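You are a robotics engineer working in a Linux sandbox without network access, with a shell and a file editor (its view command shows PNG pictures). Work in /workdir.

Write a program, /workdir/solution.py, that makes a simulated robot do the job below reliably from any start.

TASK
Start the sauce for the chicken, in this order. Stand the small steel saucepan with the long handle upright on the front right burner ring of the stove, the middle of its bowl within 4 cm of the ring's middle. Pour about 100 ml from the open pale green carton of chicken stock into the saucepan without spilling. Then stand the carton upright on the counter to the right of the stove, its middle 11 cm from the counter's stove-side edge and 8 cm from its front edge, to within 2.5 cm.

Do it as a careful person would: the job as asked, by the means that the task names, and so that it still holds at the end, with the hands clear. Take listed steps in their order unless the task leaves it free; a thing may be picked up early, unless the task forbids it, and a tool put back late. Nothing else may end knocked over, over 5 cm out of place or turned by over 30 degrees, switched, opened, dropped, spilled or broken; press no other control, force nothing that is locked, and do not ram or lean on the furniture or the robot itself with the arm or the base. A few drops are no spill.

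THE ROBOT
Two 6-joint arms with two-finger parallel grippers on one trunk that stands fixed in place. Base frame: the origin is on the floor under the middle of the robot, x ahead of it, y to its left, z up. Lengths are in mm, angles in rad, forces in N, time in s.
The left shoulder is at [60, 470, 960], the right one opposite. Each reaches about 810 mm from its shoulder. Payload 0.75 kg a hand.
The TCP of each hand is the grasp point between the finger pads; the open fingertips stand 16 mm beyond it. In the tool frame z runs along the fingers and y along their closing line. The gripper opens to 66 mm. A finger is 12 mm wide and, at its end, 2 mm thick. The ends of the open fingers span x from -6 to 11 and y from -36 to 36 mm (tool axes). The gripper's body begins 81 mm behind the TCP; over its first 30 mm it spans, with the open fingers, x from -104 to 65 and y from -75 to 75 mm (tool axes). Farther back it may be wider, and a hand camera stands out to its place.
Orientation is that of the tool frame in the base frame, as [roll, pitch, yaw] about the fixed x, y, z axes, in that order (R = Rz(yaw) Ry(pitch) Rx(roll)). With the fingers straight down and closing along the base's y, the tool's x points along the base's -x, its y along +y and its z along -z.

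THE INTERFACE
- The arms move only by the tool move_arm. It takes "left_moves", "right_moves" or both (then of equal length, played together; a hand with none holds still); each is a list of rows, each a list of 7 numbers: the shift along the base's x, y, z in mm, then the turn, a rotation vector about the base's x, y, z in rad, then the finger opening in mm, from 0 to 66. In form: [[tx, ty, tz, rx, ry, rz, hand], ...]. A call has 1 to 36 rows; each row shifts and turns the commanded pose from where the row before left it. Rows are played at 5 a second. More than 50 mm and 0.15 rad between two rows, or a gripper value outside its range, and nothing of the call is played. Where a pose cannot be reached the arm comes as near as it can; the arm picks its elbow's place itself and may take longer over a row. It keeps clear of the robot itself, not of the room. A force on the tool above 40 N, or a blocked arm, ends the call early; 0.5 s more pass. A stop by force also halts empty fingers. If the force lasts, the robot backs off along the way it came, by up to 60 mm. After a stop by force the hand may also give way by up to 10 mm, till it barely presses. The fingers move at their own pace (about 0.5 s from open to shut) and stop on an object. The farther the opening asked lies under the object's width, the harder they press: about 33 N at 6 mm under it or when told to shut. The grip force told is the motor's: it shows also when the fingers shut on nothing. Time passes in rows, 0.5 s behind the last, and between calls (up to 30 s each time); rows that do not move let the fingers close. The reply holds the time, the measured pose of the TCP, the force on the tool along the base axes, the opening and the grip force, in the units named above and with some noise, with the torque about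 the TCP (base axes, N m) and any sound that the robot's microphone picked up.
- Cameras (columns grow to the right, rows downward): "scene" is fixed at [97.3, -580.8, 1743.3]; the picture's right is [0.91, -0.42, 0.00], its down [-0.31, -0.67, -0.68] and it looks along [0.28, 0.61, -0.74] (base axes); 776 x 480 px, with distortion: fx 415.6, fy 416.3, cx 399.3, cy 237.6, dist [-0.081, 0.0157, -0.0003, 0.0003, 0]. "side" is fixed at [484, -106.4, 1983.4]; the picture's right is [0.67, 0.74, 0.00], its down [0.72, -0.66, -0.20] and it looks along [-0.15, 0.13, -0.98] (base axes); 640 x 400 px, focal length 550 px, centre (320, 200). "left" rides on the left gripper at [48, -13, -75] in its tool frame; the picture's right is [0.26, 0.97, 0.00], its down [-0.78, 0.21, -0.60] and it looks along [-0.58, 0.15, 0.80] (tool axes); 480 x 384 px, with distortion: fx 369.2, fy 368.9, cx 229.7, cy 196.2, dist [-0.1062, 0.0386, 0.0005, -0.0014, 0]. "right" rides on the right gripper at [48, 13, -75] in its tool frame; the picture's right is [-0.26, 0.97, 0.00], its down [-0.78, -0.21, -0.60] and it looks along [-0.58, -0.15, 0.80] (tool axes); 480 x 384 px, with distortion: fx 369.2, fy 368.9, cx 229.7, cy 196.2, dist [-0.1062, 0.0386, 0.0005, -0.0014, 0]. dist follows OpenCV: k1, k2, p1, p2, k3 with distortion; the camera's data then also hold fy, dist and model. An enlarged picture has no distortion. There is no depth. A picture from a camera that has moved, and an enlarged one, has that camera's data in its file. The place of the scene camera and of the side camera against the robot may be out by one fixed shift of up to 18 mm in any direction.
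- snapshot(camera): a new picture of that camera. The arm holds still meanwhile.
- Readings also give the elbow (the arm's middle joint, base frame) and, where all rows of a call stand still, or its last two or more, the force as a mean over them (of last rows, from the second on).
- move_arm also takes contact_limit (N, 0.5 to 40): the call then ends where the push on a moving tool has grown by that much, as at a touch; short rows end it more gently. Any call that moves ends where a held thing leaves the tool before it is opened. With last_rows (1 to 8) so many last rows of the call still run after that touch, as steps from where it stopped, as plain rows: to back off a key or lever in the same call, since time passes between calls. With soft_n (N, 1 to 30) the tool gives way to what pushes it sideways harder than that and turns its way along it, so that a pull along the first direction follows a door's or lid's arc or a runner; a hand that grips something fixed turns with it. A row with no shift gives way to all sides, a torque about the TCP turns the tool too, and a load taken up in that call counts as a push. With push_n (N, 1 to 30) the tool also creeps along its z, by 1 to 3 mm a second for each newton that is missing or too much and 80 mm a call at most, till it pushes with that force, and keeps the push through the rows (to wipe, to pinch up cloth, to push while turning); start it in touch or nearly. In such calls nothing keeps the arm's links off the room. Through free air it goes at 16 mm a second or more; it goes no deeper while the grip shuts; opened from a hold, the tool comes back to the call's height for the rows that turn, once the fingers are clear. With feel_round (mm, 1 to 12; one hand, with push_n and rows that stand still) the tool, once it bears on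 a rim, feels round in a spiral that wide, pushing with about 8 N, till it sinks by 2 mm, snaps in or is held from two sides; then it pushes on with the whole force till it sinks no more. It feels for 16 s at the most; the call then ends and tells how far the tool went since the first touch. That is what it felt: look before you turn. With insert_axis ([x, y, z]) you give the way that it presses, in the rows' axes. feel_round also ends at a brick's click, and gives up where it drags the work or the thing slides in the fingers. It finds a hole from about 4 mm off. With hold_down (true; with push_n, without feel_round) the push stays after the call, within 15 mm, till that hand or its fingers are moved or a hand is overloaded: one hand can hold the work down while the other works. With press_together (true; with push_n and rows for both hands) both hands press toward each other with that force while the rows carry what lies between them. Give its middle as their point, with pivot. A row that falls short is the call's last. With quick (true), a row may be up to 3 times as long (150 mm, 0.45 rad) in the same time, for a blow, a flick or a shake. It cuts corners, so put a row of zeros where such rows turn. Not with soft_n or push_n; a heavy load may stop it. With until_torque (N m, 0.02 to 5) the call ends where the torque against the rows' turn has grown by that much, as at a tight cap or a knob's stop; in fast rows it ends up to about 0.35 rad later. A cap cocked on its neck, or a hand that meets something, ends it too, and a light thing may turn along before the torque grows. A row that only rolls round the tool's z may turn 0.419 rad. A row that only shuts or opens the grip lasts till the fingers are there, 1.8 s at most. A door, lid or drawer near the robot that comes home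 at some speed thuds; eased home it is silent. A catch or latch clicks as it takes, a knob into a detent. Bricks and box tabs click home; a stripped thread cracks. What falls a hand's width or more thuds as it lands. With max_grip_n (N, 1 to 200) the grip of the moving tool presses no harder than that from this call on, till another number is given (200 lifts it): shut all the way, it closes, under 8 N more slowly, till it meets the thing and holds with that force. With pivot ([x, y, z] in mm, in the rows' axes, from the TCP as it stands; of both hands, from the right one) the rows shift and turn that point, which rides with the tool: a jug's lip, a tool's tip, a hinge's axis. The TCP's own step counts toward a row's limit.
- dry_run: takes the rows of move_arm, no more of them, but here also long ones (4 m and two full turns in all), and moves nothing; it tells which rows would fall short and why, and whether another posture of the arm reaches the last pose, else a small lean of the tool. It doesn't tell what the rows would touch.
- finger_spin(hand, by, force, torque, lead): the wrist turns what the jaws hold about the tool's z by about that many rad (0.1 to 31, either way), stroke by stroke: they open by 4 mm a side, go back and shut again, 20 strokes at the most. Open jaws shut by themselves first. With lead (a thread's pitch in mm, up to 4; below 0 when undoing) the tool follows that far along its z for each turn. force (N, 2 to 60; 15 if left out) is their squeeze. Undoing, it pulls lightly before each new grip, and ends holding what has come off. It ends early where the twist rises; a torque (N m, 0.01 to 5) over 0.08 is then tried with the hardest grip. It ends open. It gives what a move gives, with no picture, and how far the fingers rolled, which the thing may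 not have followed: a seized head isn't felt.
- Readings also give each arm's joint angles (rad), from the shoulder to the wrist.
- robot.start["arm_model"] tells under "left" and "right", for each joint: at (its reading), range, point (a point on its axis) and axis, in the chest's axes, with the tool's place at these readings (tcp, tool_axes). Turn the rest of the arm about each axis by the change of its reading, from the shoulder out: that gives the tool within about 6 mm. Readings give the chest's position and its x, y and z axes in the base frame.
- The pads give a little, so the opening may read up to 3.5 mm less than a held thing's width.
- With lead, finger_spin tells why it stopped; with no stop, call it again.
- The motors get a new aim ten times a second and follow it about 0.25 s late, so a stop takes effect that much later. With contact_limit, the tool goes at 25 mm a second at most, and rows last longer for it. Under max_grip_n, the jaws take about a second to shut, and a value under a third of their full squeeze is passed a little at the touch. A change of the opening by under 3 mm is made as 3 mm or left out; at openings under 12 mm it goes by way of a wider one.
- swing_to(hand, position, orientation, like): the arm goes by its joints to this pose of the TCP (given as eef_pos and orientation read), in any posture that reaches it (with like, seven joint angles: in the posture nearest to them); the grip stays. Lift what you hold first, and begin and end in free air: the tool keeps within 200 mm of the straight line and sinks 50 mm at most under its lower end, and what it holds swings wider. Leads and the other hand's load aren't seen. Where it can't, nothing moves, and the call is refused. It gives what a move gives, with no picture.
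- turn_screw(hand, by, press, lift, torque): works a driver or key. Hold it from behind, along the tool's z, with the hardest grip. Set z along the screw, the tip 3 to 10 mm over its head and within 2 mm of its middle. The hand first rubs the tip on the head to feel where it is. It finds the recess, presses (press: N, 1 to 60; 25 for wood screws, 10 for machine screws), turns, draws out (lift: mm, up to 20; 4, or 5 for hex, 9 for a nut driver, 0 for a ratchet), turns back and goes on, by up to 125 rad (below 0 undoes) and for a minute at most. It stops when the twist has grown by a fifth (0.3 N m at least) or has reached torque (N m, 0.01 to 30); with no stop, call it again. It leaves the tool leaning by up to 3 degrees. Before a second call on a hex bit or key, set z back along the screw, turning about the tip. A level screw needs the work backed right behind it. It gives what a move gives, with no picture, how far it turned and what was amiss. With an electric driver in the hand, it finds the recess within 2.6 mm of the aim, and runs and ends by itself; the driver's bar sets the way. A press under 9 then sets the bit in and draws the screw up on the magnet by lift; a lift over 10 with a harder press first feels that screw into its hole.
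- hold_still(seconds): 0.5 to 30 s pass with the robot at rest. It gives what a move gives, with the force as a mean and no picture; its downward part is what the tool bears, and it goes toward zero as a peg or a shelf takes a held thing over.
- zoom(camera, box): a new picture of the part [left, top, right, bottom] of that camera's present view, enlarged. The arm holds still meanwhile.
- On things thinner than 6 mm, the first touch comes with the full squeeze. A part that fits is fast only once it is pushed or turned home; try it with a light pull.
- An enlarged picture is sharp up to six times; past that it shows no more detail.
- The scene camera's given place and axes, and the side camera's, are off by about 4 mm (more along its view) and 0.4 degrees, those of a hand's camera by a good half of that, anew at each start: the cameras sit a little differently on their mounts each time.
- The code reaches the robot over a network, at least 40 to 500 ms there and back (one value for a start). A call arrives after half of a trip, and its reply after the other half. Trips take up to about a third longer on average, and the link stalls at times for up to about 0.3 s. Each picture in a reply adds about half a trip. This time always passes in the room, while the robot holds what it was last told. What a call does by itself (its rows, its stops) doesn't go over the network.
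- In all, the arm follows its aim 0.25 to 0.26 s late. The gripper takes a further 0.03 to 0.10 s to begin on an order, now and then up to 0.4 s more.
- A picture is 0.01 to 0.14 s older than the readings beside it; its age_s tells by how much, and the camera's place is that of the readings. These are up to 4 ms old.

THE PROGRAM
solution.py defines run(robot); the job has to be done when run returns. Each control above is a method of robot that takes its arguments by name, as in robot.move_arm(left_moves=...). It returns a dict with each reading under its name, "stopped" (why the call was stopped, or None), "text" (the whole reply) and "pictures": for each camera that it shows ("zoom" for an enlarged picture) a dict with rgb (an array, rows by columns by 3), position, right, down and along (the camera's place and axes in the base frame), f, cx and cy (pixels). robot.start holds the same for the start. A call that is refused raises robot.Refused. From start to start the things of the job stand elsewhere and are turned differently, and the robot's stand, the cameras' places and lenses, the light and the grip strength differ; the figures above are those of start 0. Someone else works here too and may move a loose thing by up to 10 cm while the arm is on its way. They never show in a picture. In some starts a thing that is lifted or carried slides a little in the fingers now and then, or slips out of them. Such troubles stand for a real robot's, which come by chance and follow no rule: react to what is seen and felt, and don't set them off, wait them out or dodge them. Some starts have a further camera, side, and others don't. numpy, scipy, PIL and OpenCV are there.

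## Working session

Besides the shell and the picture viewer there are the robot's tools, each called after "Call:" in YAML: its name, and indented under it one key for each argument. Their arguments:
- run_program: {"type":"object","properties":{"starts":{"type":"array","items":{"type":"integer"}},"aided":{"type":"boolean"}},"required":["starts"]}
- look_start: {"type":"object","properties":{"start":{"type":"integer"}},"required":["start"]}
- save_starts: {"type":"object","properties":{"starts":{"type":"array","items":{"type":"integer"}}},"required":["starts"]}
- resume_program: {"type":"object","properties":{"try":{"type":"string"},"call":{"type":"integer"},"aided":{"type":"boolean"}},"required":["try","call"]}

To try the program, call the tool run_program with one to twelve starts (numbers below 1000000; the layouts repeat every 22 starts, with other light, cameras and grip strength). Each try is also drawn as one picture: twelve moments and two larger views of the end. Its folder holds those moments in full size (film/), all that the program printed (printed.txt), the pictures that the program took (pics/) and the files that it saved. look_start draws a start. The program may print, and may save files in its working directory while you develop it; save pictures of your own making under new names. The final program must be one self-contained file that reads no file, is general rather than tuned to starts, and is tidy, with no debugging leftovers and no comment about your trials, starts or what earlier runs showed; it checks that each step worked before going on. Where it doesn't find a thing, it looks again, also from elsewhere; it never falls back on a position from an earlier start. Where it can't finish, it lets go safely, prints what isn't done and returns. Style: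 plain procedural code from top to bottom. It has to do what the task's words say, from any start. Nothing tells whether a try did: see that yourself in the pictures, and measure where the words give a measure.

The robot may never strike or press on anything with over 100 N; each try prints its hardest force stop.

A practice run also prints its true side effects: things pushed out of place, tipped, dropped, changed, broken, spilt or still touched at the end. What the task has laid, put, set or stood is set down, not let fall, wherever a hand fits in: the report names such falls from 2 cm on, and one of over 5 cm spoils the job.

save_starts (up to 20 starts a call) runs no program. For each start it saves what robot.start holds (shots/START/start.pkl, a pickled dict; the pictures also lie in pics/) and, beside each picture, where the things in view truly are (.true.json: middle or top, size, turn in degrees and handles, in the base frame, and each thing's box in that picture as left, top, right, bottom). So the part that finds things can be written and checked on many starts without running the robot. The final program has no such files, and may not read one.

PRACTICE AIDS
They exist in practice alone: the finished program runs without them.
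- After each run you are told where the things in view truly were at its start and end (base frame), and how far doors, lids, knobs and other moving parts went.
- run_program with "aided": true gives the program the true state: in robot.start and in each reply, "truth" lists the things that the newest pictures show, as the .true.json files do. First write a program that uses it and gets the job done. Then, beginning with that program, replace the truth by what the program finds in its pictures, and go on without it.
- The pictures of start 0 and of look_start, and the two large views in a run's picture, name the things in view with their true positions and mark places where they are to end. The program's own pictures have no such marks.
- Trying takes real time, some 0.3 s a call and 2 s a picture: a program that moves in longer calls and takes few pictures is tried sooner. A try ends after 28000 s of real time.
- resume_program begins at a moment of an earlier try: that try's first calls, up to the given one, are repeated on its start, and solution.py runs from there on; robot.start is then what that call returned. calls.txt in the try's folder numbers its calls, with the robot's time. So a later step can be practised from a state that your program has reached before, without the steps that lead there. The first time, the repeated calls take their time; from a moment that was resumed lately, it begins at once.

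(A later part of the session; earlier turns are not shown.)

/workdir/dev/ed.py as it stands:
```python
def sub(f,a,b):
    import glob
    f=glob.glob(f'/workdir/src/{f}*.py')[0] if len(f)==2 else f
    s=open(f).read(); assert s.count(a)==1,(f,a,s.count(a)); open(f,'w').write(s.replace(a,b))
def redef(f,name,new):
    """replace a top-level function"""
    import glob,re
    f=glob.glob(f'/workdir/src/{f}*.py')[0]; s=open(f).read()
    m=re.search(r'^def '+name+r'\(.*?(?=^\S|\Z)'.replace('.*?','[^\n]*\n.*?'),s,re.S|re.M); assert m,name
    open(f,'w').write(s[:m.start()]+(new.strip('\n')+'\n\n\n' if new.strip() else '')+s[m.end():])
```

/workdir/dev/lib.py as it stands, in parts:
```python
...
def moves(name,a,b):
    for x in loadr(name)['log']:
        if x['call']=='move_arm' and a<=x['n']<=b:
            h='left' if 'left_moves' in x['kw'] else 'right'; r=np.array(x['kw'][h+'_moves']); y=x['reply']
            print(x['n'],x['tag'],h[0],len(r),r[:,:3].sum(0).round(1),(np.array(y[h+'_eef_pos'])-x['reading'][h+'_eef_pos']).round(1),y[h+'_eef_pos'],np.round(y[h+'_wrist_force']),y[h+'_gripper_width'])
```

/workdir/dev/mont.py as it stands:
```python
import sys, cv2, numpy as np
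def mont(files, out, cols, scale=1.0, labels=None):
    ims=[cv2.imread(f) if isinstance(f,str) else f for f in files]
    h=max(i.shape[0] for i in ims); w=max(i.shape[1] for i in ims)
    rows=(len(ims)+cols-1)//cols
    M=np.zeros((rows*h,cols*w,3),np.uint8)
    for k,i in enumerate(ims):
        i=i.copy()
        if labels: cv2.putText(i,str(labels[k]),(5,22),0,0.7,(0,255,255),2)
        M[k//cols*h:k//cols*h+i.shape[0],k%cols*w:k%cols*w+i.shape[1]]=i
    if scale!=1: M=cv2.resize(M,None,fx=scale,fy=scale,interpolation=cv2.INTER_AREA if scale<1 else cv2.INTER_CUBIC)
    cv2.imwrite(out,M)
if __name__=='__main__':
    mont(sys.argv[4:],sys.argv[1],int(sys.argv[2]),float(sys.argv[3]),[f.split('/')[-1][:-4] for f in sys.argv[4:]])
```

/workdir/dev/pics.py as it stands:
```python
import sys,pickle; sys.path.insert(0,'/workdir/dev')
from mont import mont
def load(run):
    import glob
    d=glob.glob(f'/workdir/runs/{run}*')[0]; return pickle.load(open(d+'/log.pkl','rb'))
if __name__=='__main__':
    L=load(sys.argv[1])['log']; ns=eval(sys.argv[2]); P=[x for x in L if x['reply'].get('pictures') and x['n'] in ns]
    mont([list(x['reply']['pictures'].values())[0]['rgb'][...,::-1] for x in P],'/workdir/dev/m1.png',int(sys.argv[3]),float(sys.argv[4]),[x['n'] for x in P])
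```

```bash
cd /workdir
awk 'NR%8==1' /tmp/mem.txt | head -14; pkill -f mem.sh; for s in 44 45 50 52 54 58 59 64; do echo == $s; grep -E "AUDIT|PRINT|STOP|TEXT|down from" runs/017_start$s/notes.txt | cut -c1-130; grep " tilt .* cap " runs/017_start$s/notes.txt | tail -n +2 | awk '{printf "%s/%s/%s ", $4,$8,$10} END {print $(NF-2),$(NF-1),$NF}'; done
```

```text
== 44
31 PRINT Trouble: the pan is not where it was.
71   down from [-0.5 -0.2 26.8] to [-2.7 -8.1  0.6] tilt 0.7
113   down from [-100.9 -262.3   26.1] to [-100.9 -261.6    3. ] tilt 1.4
259 AUDIT level 13.2 0.32 est 113 fill 306.9359192752044
280   down from [ -79.3 -310.9   27.6] to [ -76.4 -310.6    0.2] tilt 1.9
296 PRINT Done: about 113 ml are in the pan.
90.00/0.14/6.8 90.18/0.00/7.0 91.12/0.70/6.8 91.03/1.00/5.4 92.17/0.99/5.8 93.33/1.00/6.0 94.91/1.00/12.0 [-23.4 -28.2 157.9]
== 45
38 STOP stopped in row 5 (right hand): the held thing left the tool; the commanded pose is now the measured one
38 PRINT Trouble: the pan slipped out of the fingers.
90   down from [ 0.6  0.3 27.2] to [4.  2.5 6.5] tilt 1.9
133   down from [-1.8  2.5 25.6] to [-3.7  1.9  2.9] tilt 0.9
181   down from [-100.7 -262.    32.9] to [ -92.8 -262.5    5.3] tilt 2.6
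346 AUDIT level 12.2 0.29 est 99 fill 235.3792673630765
369   down from [ -80.3 -309.8   26.6] to [ -80.6 -312.    -0.8] tilt 1.3
381 PRINT Done: about 99 ml are in the pan.
93.36/0.27/7.2 93.22/0.09/7.4 94.31/0.89/7.2 94.53/1.00/6.0 95.34/1.00/8.4 96.45/0.99/9.0 97.71/1.00/12.0 [-19.6 -30.2 162.8]
== 50
61   down from [ 0.5  0.7 26.1] to [7.6 5.4 1.4] tilt 1.3
107   down from [-100.9 -263.7   27.2] to [-104.2 -266.4   10. ] tilt 1.3
267 AUDIT level 13.6 0.32 est 108 fill 276.3575018897194
289   down from [ -79.4 -310.    27.3] to [ -77.1 -310.7    1.7] tilt 1.8
315 PRINT Done: about 108 ml are in the pan.
90.61/0.01/8.0 92.77/0.93/5.4 92.53/1.00/9.4 93.47/1.00/6.2 94.82/1.00/9.6 95.20/1.00/11.2 96.12/1.00/13.6 [-23.9 -27.2 159.1]
== 52
58   down from [-8.  -9.5 26.3] to [-9.7 -9.1  0.9] tilt 1.0
108   down from [-101.4 -262.6   30.6] to [ -92.1 -258.1   -7.3] tilt 2.2
254 AUDIT level 12.0 0.25 est 101 fill 303.86694952257994
278   down from [ -79.3 -310.4   27.5] to [ -78.7 -314.6   -0.5] tilt 1.4
290 PRINT Done: about 101 ml are in the pan.
89.74/0.05/6.4 90.05/0.32/5.4 90.66/0.76/5.4 90.61/0.97/6.6 91.86/0.99/6.6 92.93/0.97/9.8 94.45/0.98/11.0 [-13.2 -34.1 159.6]
== 54
29 PRINT Trouble: the pan is not where it was.
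71   down from [-0.3  1.6 28.1] to [1.  1.3 1. ] tilt 0.9
232 AUDIT level 13.2 0.45 est 112 fill 277.69493717761327
253   down from [ -80.3 -310.8   28. ] to [ -71.4 -316.2    1.1] tilt 2.3
269 PRINT Done: about 112 ml are in the pan.
92.57/0.74/8.4 92.46/1.00/8.0 93.19/0.96/8.8 94.78/0.98/9.2 95.14/1.00/11.2 96.27/1.00/13.2 [-21. -16.7 159.8]
== 58
27 PRINT Trouble: the pan is not where it was.
81   down from [-0.7  1.6 28.7] to [3.9 3.  6. ] tilt 1.9
139   down from [-102.8 -263.2   28. ] to [ -98.9 -262.     0.5] tilt 1.5
286 AUDIT level 11.8 0.30 est 96 fill 284.5119960619289
308   down from [ -79.7 -309.1   27.1] to [ -78.2 -311.9   -0.4] tilt 1.7
320 PRINT Done: about 96 ml are in the pan.
92.36/0.65/7.0 92.13/1.00/5.4 93.23/0.98/6.8 94.25/0.99/5.8 95.15/1.00/10.6 [-10.3 -25.1 163.9]
== 59
30 PRINT Trouble: the pan is not where it was.
48 PRINT Trouble: the pan is not where it was.
73 STOP stopped in row 5 (left hand): the force on the tool passed its limit at 40 N (the readings are from after the stop); the c
73 PRINT Trouble: the pan met something on its way.
77   down from [-4.2 73.3  7.2] to [-3.6 71.6  2. ] tilt 1.2
117   down from [-1.5  0.6 20.6] to [-1.5  0.1  2.7] tilt 0.5
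166   down from [-101.6 -263.2   28. ] to [ -98.5 -262.     5.5] tilt 2.5
318 AUDIT level 12.0 0.27 est 98 fill 309.679673231269
341   down from [ -80.5 -309.8   27.5] to [ -79.4 -312.8   -2.8] tilt 1.9
387   down from [ -81.5 -310.    25.7] to [ -78.5 -310.5   -3. ] tilt 1.7
400 PRINT Done: about 98 ml are in the pan.
90.29/0.23/7.6 89.91/0.21/7.6 90.57/0.46/7.8 90.48/0.75/7.6 91.50/0.98/7.6 91.67/1.00/8.4 92.87/0.98/5.4 93.74/0.99/10.4 94.01/1.00/10.8 [-17.1 -20. 162.6]
== 64
25 PRINT Trouble: the pan is not where it was.
62   down from [ 1.2 -0.6 34.1] to [ 2.4 -1.7 -0.8] tilt 1.8
108   down from [-100.2 -263.2   27.8] to [ -99.  -261.    26.8] tilt 2.0
254 AUDIT level 13.0 0.25 est 106 fill 330.0364696256922
277   down from [ -80.3 -310.2   26.9] to [ -77.1 -309.5   16.3] tilt 1.9
289 PRINT Done: about 106 ml are in the pan.
88.81/0.22/7.2 88.81/0.22/7.2 89.28/0.62/7.2 89.66/1.00/5.4 90.95/0.99/7.2 92.09/1.00/9.6 92.88/1.00/11.6 93.45/1.00/12.8 [-23.3 -27.3 161.1]awk: fatal: cannot open file `/tmp/mem.txt' for reading: No such file or directory
```

```bash
cd /workdir; export OMP_NUM_THREADS=1; f(){ grep -v "mark 0" runs/017_start$1/notes.txt | awk -v a=$2 -v b=$3 '$1>=a && $1<=b' | cut -c1-125; }; echo == 59; f 59 15 120;  f 59 341 400; echo == 64; f 64 70 135; echo == 50; f 50 289 315; for s in 44 54 58 64; do echo == $s; grep -E "FOUND pan|line_up.* pan" runs/017_start$s/notes.txt | head -4 | cut -c1-110; done; python3 -c "
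exec(open('/workdir/dev/lib.py').read())
moves('017_start59',64,78); moves('017_start64',86,111)"
```

```text
== 59
15 STOVE [ 557.3 -144.6] [ 560. -150.]
17    fit_pan scene pan err [-4.5  3.1  4.8] -0.1 [-0.  0. -0.] sh 0.76 mark 1.29
17 FOUND pan [-11.4 133.9] 85 true [-11.3 132.3]
19    fit_carton scene carton err [-0.2  9.8 -3.8] -1.5 [ 0. -0.  0.] sh 0.82 mark 1.38
19 FOUND carton [ -46.7 -227.8] 88 true [ -48. -231.]
19 TAKE pan left cost 0.5 [-0.7 -0.2 -0.7] [125.    0.  177.6] [-0.7 -0.2 -0.7] to yaw 110
25    line_up left pan err [-2.9 11.4 -5.2] -2.4 [-0.3 -0.4  0.4] sh 0.69
30    line_up left pan err [-3.8  9.3 -5.6] -2.6 [ 0.  -0.6  0.5] sh 0.49
30 PRINT Trouble: the pan is not where it was.
34    fit_pan scene pan err [-4.4  3.2  4.7] -0.1 [-0.  0. -0.] sh 0.75 mark 1.27
34 FOUND pan [-11.4 133.9] 85 true [-11.3 132.3]
36    fit_carton scene carton err [-0.2  9.8 -3.8] -1.5 [ 0. -0.  0.] sh 0.82 mark 1.39
36 FOUND carton [ -46.7 -227.8] 88 true [ -48. -231.]
36 TAKE pan left cost 0.5 [-0.7 -0.2 -0.7] [125.    0.  177.6] [-0.7 -0.2 -0.7] to yaw 110
43    line_up left pan err [-2.7 11.6 -5.7] -2.5 [-0.  -0.4  0.4] sh 0.66
48    line_up left pan err [-4.   8.8 -7.1] -2.7 [ 0.3 -0.6  0.5] sh 0.54
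48 PRINT Trouble: the pan is not where it was.
52    fit_pan scene pan err [-4.4  3.2  4.8] -0.1 [-0.  0. -0.] sh 0.74 mark 1.27
52 FOUND pan [-11.4 133.9] 85 true [-11.3 132.3]
54    fit_carton scene carton err [-0.2  9.8 -3.8] -1.5 [ 0. -0.  0.] sh 0.83 mark 1.39
54 FOUND carton [ -46.7 -227.8] 88 true [ -48. -231.]
54 TAKE pan left cost 0.5 [-0.7 -0.2 -0.7] [125.    0.  177.6] [-0.7 -0.2 -0.7] to yaw 110
61    line_up left pan err [-2.7 11.6 -5.3] -2.5 [ 0.2 -0.5  0.4] sh 0.69
66    line_up left pan err [-3.8  9.8 -5.8] -2.6 [ 0.5 -0.8  0.5] sh 0.57
70   held [125.    0.7  67.1] 11.7 bias [-1.   2.9]
73 STOP stopped in row 5 (left hand): the force on the tool passed its limit at 40 N (the readings are from after the stop); 
73 PRINT Trouble: the pan met something on its way.
77   down from [-4.2 73.3  7.2] to [-3.6 71.6  2. ] tilt 1.2
83    fit_pan scene pan err [-4.4  4.5  3.8] 0.5 [-0.  0. -0.] sh 0.69 mark 1.17
84    fit_pan scene pan err [-5.1  3.7  4.5] 0.4 [-0.  0. -0.] sh 0.74 mark 1.23
84 FOUND pan [-2.7 73.5] 99 true [-1.9 72. ]
86    fit_carton scene carton err [-0.2  9.8 -3.8] -1.5 [ 0. -0.  0.] sh 0.81 mark 1.37
86 FOUND carton [ -46.7 -227.8] 88 true [ -48. -231.]
86 TAKE pan left cost 0.1 [-0.7  0.  -0.7] [125.    0.  177.6] [-0.7  0.  -0.7] to yaw 110
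93    line_up left pan err [-2.8 11.7 -7.4] -1.5 [0.1 0.2 0.3] sh 0.77
98    line_up left pan err [-4.8  9.2 -7.9] -1.7 [0.5 0.  0.4] sh 0.64
104   held [123.9  -0.7  65.8] 12.0 bias [-1.3  2.3]
117   down from [-1.5  0.6 20.6] to [-1.5  0.1  2.7] tilt 0.5
341   down from [ -80.5 -309.8   27.5] to [ -79.4 -312.8   -2.8] tilt 1.9
351    fit_pan scene pan err [-5.6  4.3  5.6] 0.2 [-0.1  0.  -0. ] sh 0.75 mark 1.27
351 FOUND pan [-2.2  2.5] 110 true [-1.3  0.1]
353    fit_carton scene carton err [-0.6  9.2 -3.9] 0.3 [ 0.  0. -0.] sh 0.87 mark 1.45
353 FOUND carton [ -93.8 -328. ] 160 true [ -95. -331.]
353 TAKE carton right cost 0.7 [ 0.6  0.  -0.8] [-40.  30. 217.] [ 0.6  0.  -0.8] to yaw 0
360    line_up right carton err [5.9 0.9 4.9] 2.2 [ 5.   0.6 -0.3] sh 0.90
365    line_up right carton err [1.8 2.4 4.2] 2.4 [ 5.4  0.1 -0.4] sh 0.90
369   held [  9.4   0.1 141.1] 56.5 bias [ 3.3 -5.9]
387   down from [ -81.5 -310.    25.7] to [ -78.5 -310.5   -3. ] tilt 1.7
394    fit_pan scene pan err [-5.9  4.3  5.8] 0.2 [-0.1  0.   0. ] sh 0.73 mark 1.23
394 FOUND pan [-2.4  2.6] 110 true [-1.3  0.1]
396    fit_carton scene carton err [-0.1  9.5 -5.7] 1.3 [-0.  0. -0.] sh 0.52 mark 1.02
397    fit_carton scene carton err [-0.   9.7 -5.7] 1.2 [ 0. -0.  0.] sh 0.55 mark 1.05
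400 FOUND carton [ -77.9 -311. ] -1 true [ -79. -314.]
400 PRINT Done: about 98 ml are in the pan.
== 64
71    fit_carton scene carton err [-0.7 -2.  -1.2] 0.6 [-0. -0.  0.] sh 0.80 mark 1.32
71 FOUND carton [ -46.9 -230.2] 91 true [ -48. -231.]
71 TAKE carton right cost 4.1 [ 0.4  0.  -0.9] [-40.  30. 217.] [ 0.4  0.  -0.9] to yaw 15
78    line_up right carton err [1.6 1.8 1.7] -1.8 [-1.3 -1.6  0.4] sh 0.91
83    line_up right carton err [-1.8  1.6  3.3] -2.4 [-1.  -1.6  0.5] sh 0.98
88    line_up right carton err [-2.   1.3  3.1] -2.4 [-0.9 -1.5  0.5] sh 1.00
91   held [  8.8   1.6 140.5] 56.5 bias [-1.2  2.2]
108   down from [-100.2 -263.2   27.8] to [ -99.  -261.    26.8] tilt 2.0
115    fit_pan scene pan err [-3.8  6.4  5.6] -0.3 [ 0.1  0.  -0. ] sh 0.70 mark 1.25
115 FOUND pan [ 1.6 -8.8] 110 true [  2.7 -12.9]
117    fit_carton scene carton err [-0.5 -2.8 -2.1] -1.1 [-0. -0. -0.] sh 0.72 mark 1.24
117 FOUND carton [ -99.6 -263.1] 15 true [-101. -264.]
119 TAKE carton right cost 1.8 [ 1.   0.  -0.3] [-40. -30. 217.] [ 0.6  0.  -0.8] to yaw 6
123    line_up right carton err [-2.8  2.3  1.7] -1.8 [-2.6 -0.6  0.1] sh 0.81
125    line_up right carton err [-3.5  2.8  1. ] -1.9 [-3.1 -0.8  0.1] sh 0.94
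130    line_up right carton err [-3.6  2.9  1.2] -1.9 [-3.2 -0.9  0.1] sh 0.96
== 50
289   down from [ -79.4 -310.    27.3] to [ -77.1 -310.7    1.7] tilt 1.8
299    fit_pan scene pan err [-8.  14.2  6.6] 0.1 [ 0.1  0.  -0. ] sh 0.83 mark 1.40
299 FOUND pan [-0.  -3.1] 93 true [ 0.4 -7.9]
310    fit_carton right carton err [ 0.6 14.5 14.2] 2.7 [-0.1  3.1  0.3] sh 0.91 mark 1.09
313 FOUND carton [ -74.1 -318.9] -1 true [ -81. -329.]
315 PRINT Done: about 108 ml are in the pan.
== 44
19 FOUND pan [-24.8 158.6] -86 true [-23.4 164.9]
28    line_up left pan err [ -1.7 -13.9  -0.2] 2.5 [-1.1  0.3 -0.3] sh 0.58
31    line_up left pan err [ -2.1 -11.6  -1.8] 2.4 [-1.5  0.6 -0.3] sh 0.48
39 FOUND pan [-24.6 158.5] -86 true [-23.4 164.9]
== 54
20 FOUND pan [-16.3 255.1] -93 true [-15.6 263.9]
29    line_up right pan err [-11.2  32.9  -3.6] -1.6 [3.3 3.  0.4] sh 0.49
33 FOUND pan [  8.4 204.7] -91 true [  8.5 212. ]
42    line_up right pan err [  1.8 -10.2   2.9] -0.1 [-0.4 -1.1  0.1] sh 0.91
== 58
15 FOUND pan [-77.5 271.9] -94 true [-76.1 277.8]
27    line_up right pan err [-2.9 -5.2  0.5] 0.3 [0.3 0.9 0. ] sh 0.48
30 FOUND pan [-77.5 271.9] -94 true [-76.1 277.8]
45    line_up right pan err [-3.7 -4.6 -0.3] 0.3 [0.2 1.1 0. ] sh 0.62
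== 64
16 FOUND pan [-92.2 134.9] 89 true [-94.5 132. ]
25    line_up left pan err [-0.5 45.9 -5.2] -1.2 [ 4.4  1.7 -0.4] sh 0.58
29 FOUND pan [-70.9  58.1] 89 true [-72.5  54. ]
35    line_up left pan err [ -2.5  -6.3 -18.6] -0.7 [-0.6  0.4  0.2] sh 0.72
64 settle l 2 [ 1.4 -1.3 -6.6] [ 0.7  0.4 -0.6] [561.0, 120.1, 1048.1] [-19.   7.  -5.] 65.9
65 settle l 2 [ 0.9 -1.6 -6.2] [ 0.9 -0.9 -6. ] [561.9, 119.2, 1042.1] [-5.  4.  2.] 65.9
67 move l 4 [ -0.2  -1.4 -25.9] [  1.3  -0.6 -23.1] [563.2, 118.6, 1019.0] [ 6. -1.  7.] 65.9
68 move l 4 [ -1.6  -2.2 -28.7] [ -0.7  -2.3 -28.9] [562.5, 116.3, 990.1] [-2.  1.  4.] 65.9
69 move l 1 [-0.9 -0.3 -6.3] [-1.1 -0.3 -8.1] [561.4, 116.0, 982.0] [ 7. -2.  6.] 65.9
70 set_grip l 3 [0. 0. 0.] [-0.5  0.1 -2.9] [560.9, 116.1, 979.1] [4. 0. 4.] 11.7
71 move l 4 [-8.3 -7.5 27. ] [-5.8 -7.   0.9] [555.1, 109.1, 980.0] [ 27. -10.  -0.] 11.7
72 move l 5 [-13.3 -34.   26.1] [-14.8 -36.5  11.2] [540.3, 72.6, 991.2] [ 25. -14.  -7.] 11.7
73 move l 5 [ -9.2 -32.4  14.9] [ -3.8 -19.7  -0.2] [536.5, 52.9, 991.0] [-3.  1. -2.] 11.7
74 move l 1 [ 0.  0. -4.] [-0.6 -0.4 -1.8] [535.9, 52.5, 989.2] [ 7. -4.  3.] 11.7
75 move l 1 [ 0.  0. -4.] [ 0.2 -0.5 -0.8] [536.1, 52.0, 988.4] [ 6. -3.  4.] 11.7
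76 move l 1 [ 0.  0. -4.] [ 0.2 -0.4 -1.1] [536.3, 51.6, 987.3] [ 5. -2.  5.] 11.7
77 move l 1 [ 0.  0. -4.] [ 0.1  0.7 -3.6] [536.4, 52.3, 983.7] [ 4. -3.  4.] 11.5
78 set_grip l 3 [0. 0. 0.] [ 0.5 -0.4  0.5] [536.9, 51.9, 984.2] [-0. -1.  2.] 65.9
86 settle r 2 [-2.1 -0.7  6.7] [-1.2  0.4  0.1] [462.2, -122.1, 1097.9] [15. 10.  5.] 66.0
87 settle r 2 [-1.2 -0.9  6.6] [-0.9 -0.6  2.8] [461.3, -122.7, 1100.7] [ 0.  0. -8.] 66.0
89 move r 4 [ -0.5   1.7 -27.8] [ -1.    0.7 -23.5] [460.3, -122.0, 1077.2] [23. 14.  9.] 66.0
90 move r 4 [  0.1   2.3 -25.1] [ -1.    0.9 -25.3] [459.3, -121.1, 1051.9] [22. 13.  7.] 66.0
91 set_grip r 3 [0. 0. 0.] [-0.5  0.3  0.6] [458.8, -120.8, 1052.5] [20. 12.  6.] 56.5
92 move r 4 [-1.8 -1.  27. ] [-2.2 -1.1 33. ] [456.6, -121.9, 1085.5] [12.  7.  5.] 56.7
93 move r 4 [-4.7 -3.8 -6. ] [-3.4 -1.7 -4.1] [453.2, -123.6, 1081.4] [19. 13. 10.] 56.7
94 move r 4 [-6.5 -6.2 -1.9] [-6.4 -7.7 -0.1] [446.8, -131.3, 1081.3] [20. 10. 11.] 56.5
95 move r 4 [-5.3 -2.9 -1.8] [-4.7 -3.8  0.3] [442.1, -135.1, 1081.6] [16. 10. 10.] 56.5
96 move r 4 [-5.9 -3.7 -2.1] [-4.3 -5.6  0.2] [437.8, -140.7, 1081.8] [18. 10. 11.] 56.5
97 move r 4 [-7.1 -2.9 -2.3] [-7.3 -3.7 -0.5] [430.5, -144.4, 1081.3] [17. 10. 12.] 56.5
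98 move r 4 [-5.4 -4.2 -1.8] [-5.1 -2.9 -0.6] [425.4, -147.3, 1080.7] [13.  8. 10.] 56.5
99 move r 4 [-6.  -6.4 -1.2] [-4.8 -7.1  0.2] [420.6, -154.4, 1080.9] [11.  4.  8.] 56.5
100 move r 3 [-5.7 -3.3 -1.4] [-5.9 -4.9 -0.6] [414.7, -159.3, 1080.3] [ 4. -1.  3.] 56.5
101 move r 1 [ 0.  0. -4.] [-1.2  0.   0.1] [413.5, -159.3, 1080.4] [14.  8. 16.] 56.5
102 move r 1 [ 0.  0. -4.] [ 0.3  0.1 -0.2] [413.8, -159.2, 1080.2] [13.  7. 18.] 56.5
103 move r 1 [ 0.  0. -4.] [ 0.1 -0.4 -0.3] [413.9, -159.6, 1079.9] [14.  8. 20.] 56.5
104 move r 1 [ 0.  0. -4.] [ 0.2 -0.3 -0.1] [414.1, -159.9, 1079.8] [12.  6. 22.] 56.5
105 move r 1 [ 0.  0. -4.] [ 0.1 -0.3 -0.1] [414.2, -160.2, 1079.7] [12.  7. 25.] 56.5
106 move r 1 [ 0.  0. -4.] [ 0.   0.1 -0.1] [414.2, -160.1, 1079.6] [ 9.  7. 28.] 56.5
107 move r 1 [ 0.  0. -4.] [ 0.  -0.1 -0.1] [414.2, -160.2, 1079.5] [11.  6. 31.] 56.5
108 move r 2 [ 0.   0.  14.9] [-1.6 -0.2  0. ] [412.6, -160.4, 1079.5] [-3. -8.  4.] 56.5
109 set_grip r 3 [0. 0. 0.] [-4.7  3.1 -8.8] [407.9, -157.3, 1070.7] [-0. -3.  2.] 66.0
110 move r 4 [ 2.4 -1.6 35.9] [-0.3  0.5 28.2] [407.6, -156.8, 1098.9] [-10.  -9.  -9.] 66.0
111 move r 5 [ 5.  -3.6 43.6] [ 4.5 -3.9 46. ] [412.1, -160.7, 1144.9] [-12. -12. -11.] 66.0
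```

```bash
cd /workdir && ls && wc -l src/*.py && cat src/p1*.py src/p2*.py
```

```text
__pycache__
dev
pics
runs
shots
solution.py
src
start0
  261 src/p1_core.py
  107 src/p2_motion.py
  260 src/p3_vision.py
  161 src/p4_plan.py
  133 src/p5_find.py
  103 src/p6_handle.py
  136 src/p7_pour.py
   70 src/p8_main.py
 1231 total
"""Saucepan onto the front right ring, 100 ml of stock into it, carton onto the counter.

Lengths are in mm, angles in rad. Poses are 4 x 4 matrices in the robot's base frame.
"""
import itertools

import cv2
import numpy as np
from scipy.ndimage import gaussian_filter1d
from scipy.optimize import least_squares
from scipy.spatial.transform import Rotation

DEG = np.pi / 180
X, Y, Z = np.eye(3)

# The arm: link lengths, and the joint ranges from the shoulder to the wrist.
SHOULDER = {"left": np.array([60., 470., 960.]), "right": np.array([60., -470., 960.])}
UPPER_ARM, FOREARM, HAND, ELBOW_BEND = 305.9, 300., 200., 0.196
JOINT_LOW = np.array([-3.05, -1.81, 0.30, -3.05, -1.83, -3.05])
JOINT_HIGH = np.array([3.05, 1.22, 3.10, 3.05, 2.19, 3.05])
OPEN = 66.

# Balls (x, y, z, radius) that cover the hand, in its tool frame.
FINGER_BALLS = np.array([(2, s * y, z, r) for s in (-1, 1)
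                         for y, z, r in ((35, 9, 7), (42, -25, 13), (52, -60, 20))])
PALM_BALLS = np.array([(0, -55, -98, 21), (0, 55, -98, 21), (0, -28, -110, 27), (0, 28, -110, 27),
                       (50, -13, -85, 16), (50, 13, -85, 16), (-80, 0, -108, 30),
                       (-45, 0, -125, 22), (0, 0, -155, 40), (0, 0, -205, 48)])

# The saucepan: origin under the middle of its bowl, x along the handle.
PAN_RADIUS, PAN_HEIGHT, HANDLE_END, HANDLE_RADIUS = 77., 85., 243., 7.5
WALL_RADIUS, WALL_TOP = 71.6, 82.2
FLOOR_RADIUS, FLOOR_HEIGHT = 70.5, 5.8
POOL_RADIUS, POOL_ML = 60., 34.      # the stock spreads this far before it begins to rise
HANDLE_GRIP = 125.

# The carton: origin under its middle, x along its wide faces, which the fingers hold.
CARTON_HALF, CARTON_HEIGHT = np.array([45., 29.]), 165.
SPOUT_TOP, SPOUT_RADIUS = 177., 11.
CAVITY, LIP_DEPTH = np.array([88., 56., 163.]), 20.5

# The stove: origin in the middle of the front right ring, x to the back, y to the left.
WORKTOP = 912.
RINGS = ((0, 0, 103.5), (0, 0, 62), (0, 367, 83.5), (0, 367, 49.5), (262, 386, 73.5),
         (262, 386, 43.5))
COUNTER_CORNER = np.array([-160., -200.])

# The job. Things are carried LIFT above the worktop; the carton is gripped anew at STAGE.
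CARTON_PLACE = COUNTER_CORNER + (80, -110)
WANTED_ML = 100.
LIFT = 27.
STAGE = COUNTER_CORNER + (60, -62)

# Room to keep clear of, round the stove: middle x, y, half sizes x, y, rounding, low, high.
WORKTOP_BLOCK = np.array([(200, 0, 375, 2000, 0, -900, 0)])
KEEP_OUT = np.array([
    (400, 180, 310, 390, 0, 388, 900),      # microwave
    (60, 30, 0, 0, 30, 440, 900),           # its handle
    (400, -340, 321, 130, 0, 0, 325),       # espresso machine
    (77, -356, 0, 0, 67, 185, 337),         # its head
    (42, -366, 0, 12, 34, 0, 130),          # its jug
    (100, -349, 0, 10, 108, 0, 45),         # its tray
    (267, -10, 0, 40, 105, 0, 150),         # back right ring
    (200, 195, 0, 0, 60, 0, 390),           # utensil rest
    (0, -950, 260, 520, 0, 0, 45),          # things on the right counter
    (300, -950, 270, 460, 0, 0, 260),
    (300, 900, 380, 300, 0, 0, 70),         # things on the left counter
    (400, 900, 300, 300, 0, 0, 400)])

state = {}


class Trouble(Exception):
    """A step did not work."""


# ---------------------------------------------------------------- geometry

def unit(v):
    v = np.asarray(v, float)
    return v / np.maximum(np.linalg.norm(v, axis=-1, keepdims=True), 1e-9)


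def wrap(angle):
    return (angle + np.pi) % (2 * np.pi) - np.pi


def pose(place=(0, 0, 0), turn=(0, 0, 0)):
    """The pose with this origin and this rotation vector."""
    result = np.eye(4)
    result[:3, :3] = cv2.Rodrigues(np.array(turn, float))[0]
    result[:3, 3] = place
    return result


def turn(vector):
    return pose(turn=vector)


def standing(x, y, yaw, z=WORKTOP):
    return pose((x, y, z), Z * yaw)


def on_stove(place, yaw=0.):
    """An upright pose given in the stove's frame."""
    return state["stove"] @ standing(*place, yaw, 0)


def apart(a, b):
    return np.linalg.norm(a[:2, 3] - b[:2, 3])


def yaw_of(where):
    return np.arctan2(where[1, 0], where[0, 0])


def apply(where, points):
    return np.asarray(points, float) @ where[:3, :3].T + where[:3, 3]


def step_between(a, b):
    """Shift and rotation vector, along the base axes, that lead from pose a to pose b."""
    return b[:3, 3] - a[:3, 3], Rotation.from_matrix(b[:3, :3] @ a[:3, :3].T).as_rotvec()


def stepped(where, shift, spin):
    return pose(where[:3, 3] + shift, spin) @ pose(-where[:3, 3]) @ where


def line_of_poses(a, b, mm=25., rad=0.1):
    """Evenly spaced poses after a, up to b."""
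    shift, spin = step_between(a, b)
    n = int(np.ceil(max(np.linalg.norm(shift) / mm, np.linalg.norm(spin) / rad, 1e-3)))
    return [stepped(a, shift * k / n, spin * k / n) for k in range(1, n + 1)]


def through(poses, mm=25., rad=0.1):
    return [p for a, b in zip(poses, poses[1:]) for p in line_of_poses(a, b, mm, rad)]


# ---------------------------------------------------------------- reach and clearance

def tool_pose(hand, q):
    return (pose(SHOULDER[hand], Z * q[0]) @ turn(Y * (q[1] + ELBOW_BEND))
            @ pose(Z * UPPER_ARM, Y * (q[2] - ELBOW_BEND)) @ pose(Z * FOREARM, Z * q[3])
            @ turn(Y * q[4]) @ pose(Z * HAND, Z * q[5]))


def joints_for(hand, tool, near=None):
    """Joint angles for a tool pose, on the wrist's branch nearest to `near`; None out of reach."""
    wrist = tool[:3, 3] - HAND * tool[:3, 2] - SHOULDER[hand]
    d = np.linalg.norm(wrist)
    if not 130 < d < UPPER_ARM + FOREARM - 2:
        return None
    heading, lean = np.arctan2(wrist[1], wrist[0]), np.arccos(wrist[2] / d)
    upper = lean - np.arccos((UPPER_ARM ** 2 + d * d - FOREARM ** 2) / (2 * UPPER_ARM * d))
    fore = lean + np.arccos((FOREARM ** 2 + d * d - UPPER_ARM ** 2) / (2 * FOREARM * d))
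    m = (turn(Z * heading) @ turn(Y * fore))[:3, :3].T @ tool[:3, :3]
    q = np.array([heading, upper - ELBOW_BEND, fore - upper + ELBOW_BEND,
                  np.arctan2(m[1, 2], m[0, 2]), np.arccos(np.clip(m[2, 2], -1, 1)),
                  np.arctan2(m[2, 1], -m[2, 0])])
    if near is not None:
        flipped = q * [1, 1, 1, 1, -1, 1] + [0, 0, 0, np.pi, 0, np.pi]
        q = near + min(wrap(q - near), wrap(flipped - near), key=lambda v: v @ v)
    return q if (q > JOINT_LOW).all() and (q < JOINT_HIGH).all() else None


def joints_along(hand, path, q=None):
    """Joint angles along a path; None if it leaves the reach or whirls the wrist round."""
    result = []
    for tool in path:
        after = joints_for(hand, tool, q)
        if after is None or (q is not None and np.abs(after - q).max() > 0.6):
            return None
        result.append(after)
        q = after
    return np.array(result)


def ease(qs):
    """How far (rad) postures stay from the joints' ends, the full stretch and a straight wrist."""
    return min((qs - JOINT_LOW).min(), (JOINT_HIGH - qs).min(), np.abs(qs[:, 4]).min())


def placed_balls(where, balls):
    return np.column_stack([apply(where, balls[:, :3]), balls[:, 3]])


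def arm_balls(hand, q):
    tool = tool_pose(hand, q)
    elbow = apply(pose(SHOULDER[hand], Z * q[0]) @ turn(Y * (q[1] + ELBOW_BEND)), Z * UPPER_ARM)
    forearm = np.linspace(apply(tool, -Z * HAND), elbow, 6)[1:]
    return np.vstack([placed_balls(tool, PALM_BALLS), placed_balls(tool, FINGER_BALLS),
                      np.column_stack([forearm, np.full(5, 42)])])


def handle_height(along):
    return 85. + (along - 182.) * 0.13


def handle_balls():
    return np.array([(r, 0, handle_height(r), 10) for r in np.linspace(90, HANDLE_END - 5, 8)])


def pan_balls():
    bowl = [(42 * np.cos(a), 42 * np.sin(a), 42, 36) for a in np.arange(8) * np.pi / 4]
    return np.vstack([bowl, handle_balls()])


def carton_balls():
    body = [(x, y, z, 14) for x in (-34, 0, 34) for y in (-18, 18) for z in np.linspace(11, 154, 6)]
    return np.array(body + [(0, 0, SPOUT_TOP - 10, 15)])


def pan_blocks(pan):
    handle = [(x, 0, 0, 0, 12, z - 12, z + 10) for x, _, z, _ in handle_balls()]
    return pan, np.array([(0, 0, 0, 0, PAN_RADIUS, 0, PAN_HEIGHT)] + handle)


def carton_blocks(carton):
    return carton, np.array([(0, 0, *CARTON_HALF, 0, 0, CARTON_HEIGHT),
                             (0, 0, 0, 0, 14, 0, SPOUT_TOP)])


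def surroundings(but=None, worktop=True):
    """The obstacles; whatever has not been found is taken to be anywhere."""
    feet = [(x, y, 0, 0, 85, 800, 1000) for x, y, _ in SHOULDER.values()]
    obstacles = [(np.eye(4), np.array(feet + [(-100, 0, 290, 650, 0, 0, 845)]))]
    if state["stove"] is None:
        return obstacles + [(np.eye(4), np.array([(800, 0, 500, 2000, 0, 0, 2000)]))]
    obstacles.append((state["stove"], np.vstack([KEEP_OUT] + [WORKTOP_BLOCK] * worktop)))
    for name, blocks in (("pan", pan_blocks), ("carton", carton_blocks)):
        if state[name] is None:
            obstacles.append((state["stove"], WORKTOP_BLOCK + (0, 0, 0, 0, 0, 0, SPOUT_TOP)))
        elif name != but:
            obstacles.append(blocks(state[name]))
    return obstacles


def clearance(balls, obstacles):
    """The least gap between balls and obstacles, each of which is a pose and its blocks."""
    least = np.inf
    for where, blocks in obstacles:
        p = apply(np.linalg.inv(where), balls[:, :3])[:, None]
        d = np.abs(p[..., :2] - blocks[:, :2]) - blocks[:, 2:4]
        flat = np.linalg.norm(np.maximum(d, 0), axis=-1) + np.minimum(d.max(-1), 0) - blocks[:, 4]
        high = np.maximum(blocks[:, 5] - p[..., 2], p[..., 2] - blocks[:, 6])
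        gap = (np.hypot(np.maximum(flat, 0), np.maximum(high, 0))
               + np.minimum(np.maximum(flat, high), 0))
        least = min(least, (gap - balls[:, 3:]).min())
    return least


def arm_clearance(hand, qs, obstacles):
    return clearance(np.vstack([arm_balls(hand, q) for q in qs]), obstacles)


def load_clearance(places, balls, obstacles):
    return clearance(np.vstack([placed_balls(p, balls) for p in places]), obstacles)


# ---------------------------------------------------------------- moving

def tool_now(hand):
    reading = state["reading"]
    spin = Rotation.from_euler("xyz", reading[hand + "_orientation"]).as_rotvec()
    return pose(reading[hand + "_eef_pos"], spin)


def joints_now(hand):
    q = np.delete(np.array(state["reading"][hand + "_joint angles"], float), 2)
    return q * [-1, 1, 1, -1, 1, -1] if hand == "left" else q


def opening_now(hand):
    return state["reading"][hand + "_gripper_width"]


def play(hand, steps):
    """Play (shift, turn) steps; False if the robot stopped before their end."""
    rows = [[*map(float, shift), *map(float, spin), state["grip"][hand]] for shift, spin in steps]
    for first in range(0, len(rows), 36):
        state["reading"] = state["robot"].move_arm(**{hand + "_moves": rows[first:first + 36]})
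        if state["reading"]["stopped"]:
            return False
    return True


def wait(seconds):
    state["reading"] = state["robot"].hold_still(seconds=seconds)


def move(hand, poses, mm=25., rad=0.1):
    """Go in straight lines through the poses; False if the robot stopped on the way.

    The joints' friction alone can stop a stretched arm, which therefore goes on more slowly.
    """
    for pace in (1, 0.3, 0.15):
        path = [tool_now(hand)]
        path += through(path + poses, pace * mm, pace * rad)
        if play(hand, [step_between(a, b) for a, b in zip(path, path[1:])]):
            return True
        if joints_now(hand)[2] > 1.1:
            break
        steps = np.linalg.norm([step_between(tool_now(hand), p) for p in poses], axis=-1)
        poses = poses[np.argmin(steps @ (1, HAND)):]
    return False


def follow(hand, poses, mm, rad, going_well=lambda: True):
    """Like move, but in short calls, each of which makes up for the lag of the one before."""
    path = through([tool_now(hand)] + list(poses), mm, rad)
    for first in range(0, len(path), 4):
        if not (move(hand, path[first:first + 4], 1.5 * mm, 1.5 * rad) and going_well()):
            return False
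    return True


def settle(hand, tool, within=1.5, tries=3):
    """Take out what the soft joints lag behind a pose."""
    for _ in range(tries):
        shift, spin = step_between(tool_now(hand), tool)
        miss = np.linalg.norm(shift)
        if (miss < within and np.linalg.norm(spin) < 0.008) or miss > 30:
            break
        spin *= min(1, 0.1 / max(np.linalg.norm(spin), 1e-6))
        play(hand, [(0.7 * shift, 0.7 * spin), (np.zeros(3), np.zeros(3))])


def set_grip(hand, opening):
    state["grip"][hand] = float(opening)
    play(hand, np.zeros((3, 2, 3)))
    return opening_now(hand)


def home_joints(heading=0., roll=0.):
    return np.array([heading, -0.85, 2.0, 0., 1.9, roll])


def travel(hand, goal):
    """Take the empty hand to the posture `goal` through free air, drawing back first if need be."""
    start, obstacles = joints_now(hand), surroundings()
    risen = [joints_for(hand, pose(Z * 60) @ tool_pose(hand, q), q) for q in (start, goal)]
    leaving = [[]] + [[q] for q in (risen[0], home_joints(start[0], start[5])) if q is not None]
    coming = [[]] + [[q] for q in (risen[1], home_joints(goal[0], goal[5])) if q is not None]
    best = None
    for first, last in itertools.product(leaving, coming):
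        stops = [start] + first + last + [goal]
        qs = np.vstack([np.linspace(a, b, int(np.abs(b - a).max() / 0.06) + 2)[1:]
                        for a, b in zip(stops, stops[1:])])
        gaps = np.array([clearance(arm_balls(hand, q), obstacles) for q in qs])
        merit = min(gaps.min(), 40) - 0.05 * np.maximum(40 - gaps, 0).sum() - 0.05 * len(qs)
        if best is None or merit > best[0]:
            best = merit, qs, gaps
    _, qs, gaps = best
    if gaps.min() < min(0, gaps[0] - 3):
        raise Trouble(f"there is no free way for the {hand} hand")
    if not move(hand, [tool_pose(hand, q) for q in qs[::-2][::-1]], mm=48., rad=0.14):
        raise Trouble(f"the {hand} hand met something on its way")
    settle(hand, tool_pose(hand, goal), within=6., tries=1)


def draw_back():
    for hand in SHOULDER:
        if np.abs(joints_now(hand) - home_joints()).max() > 0.15:
            travel(hand, home_joints())
```

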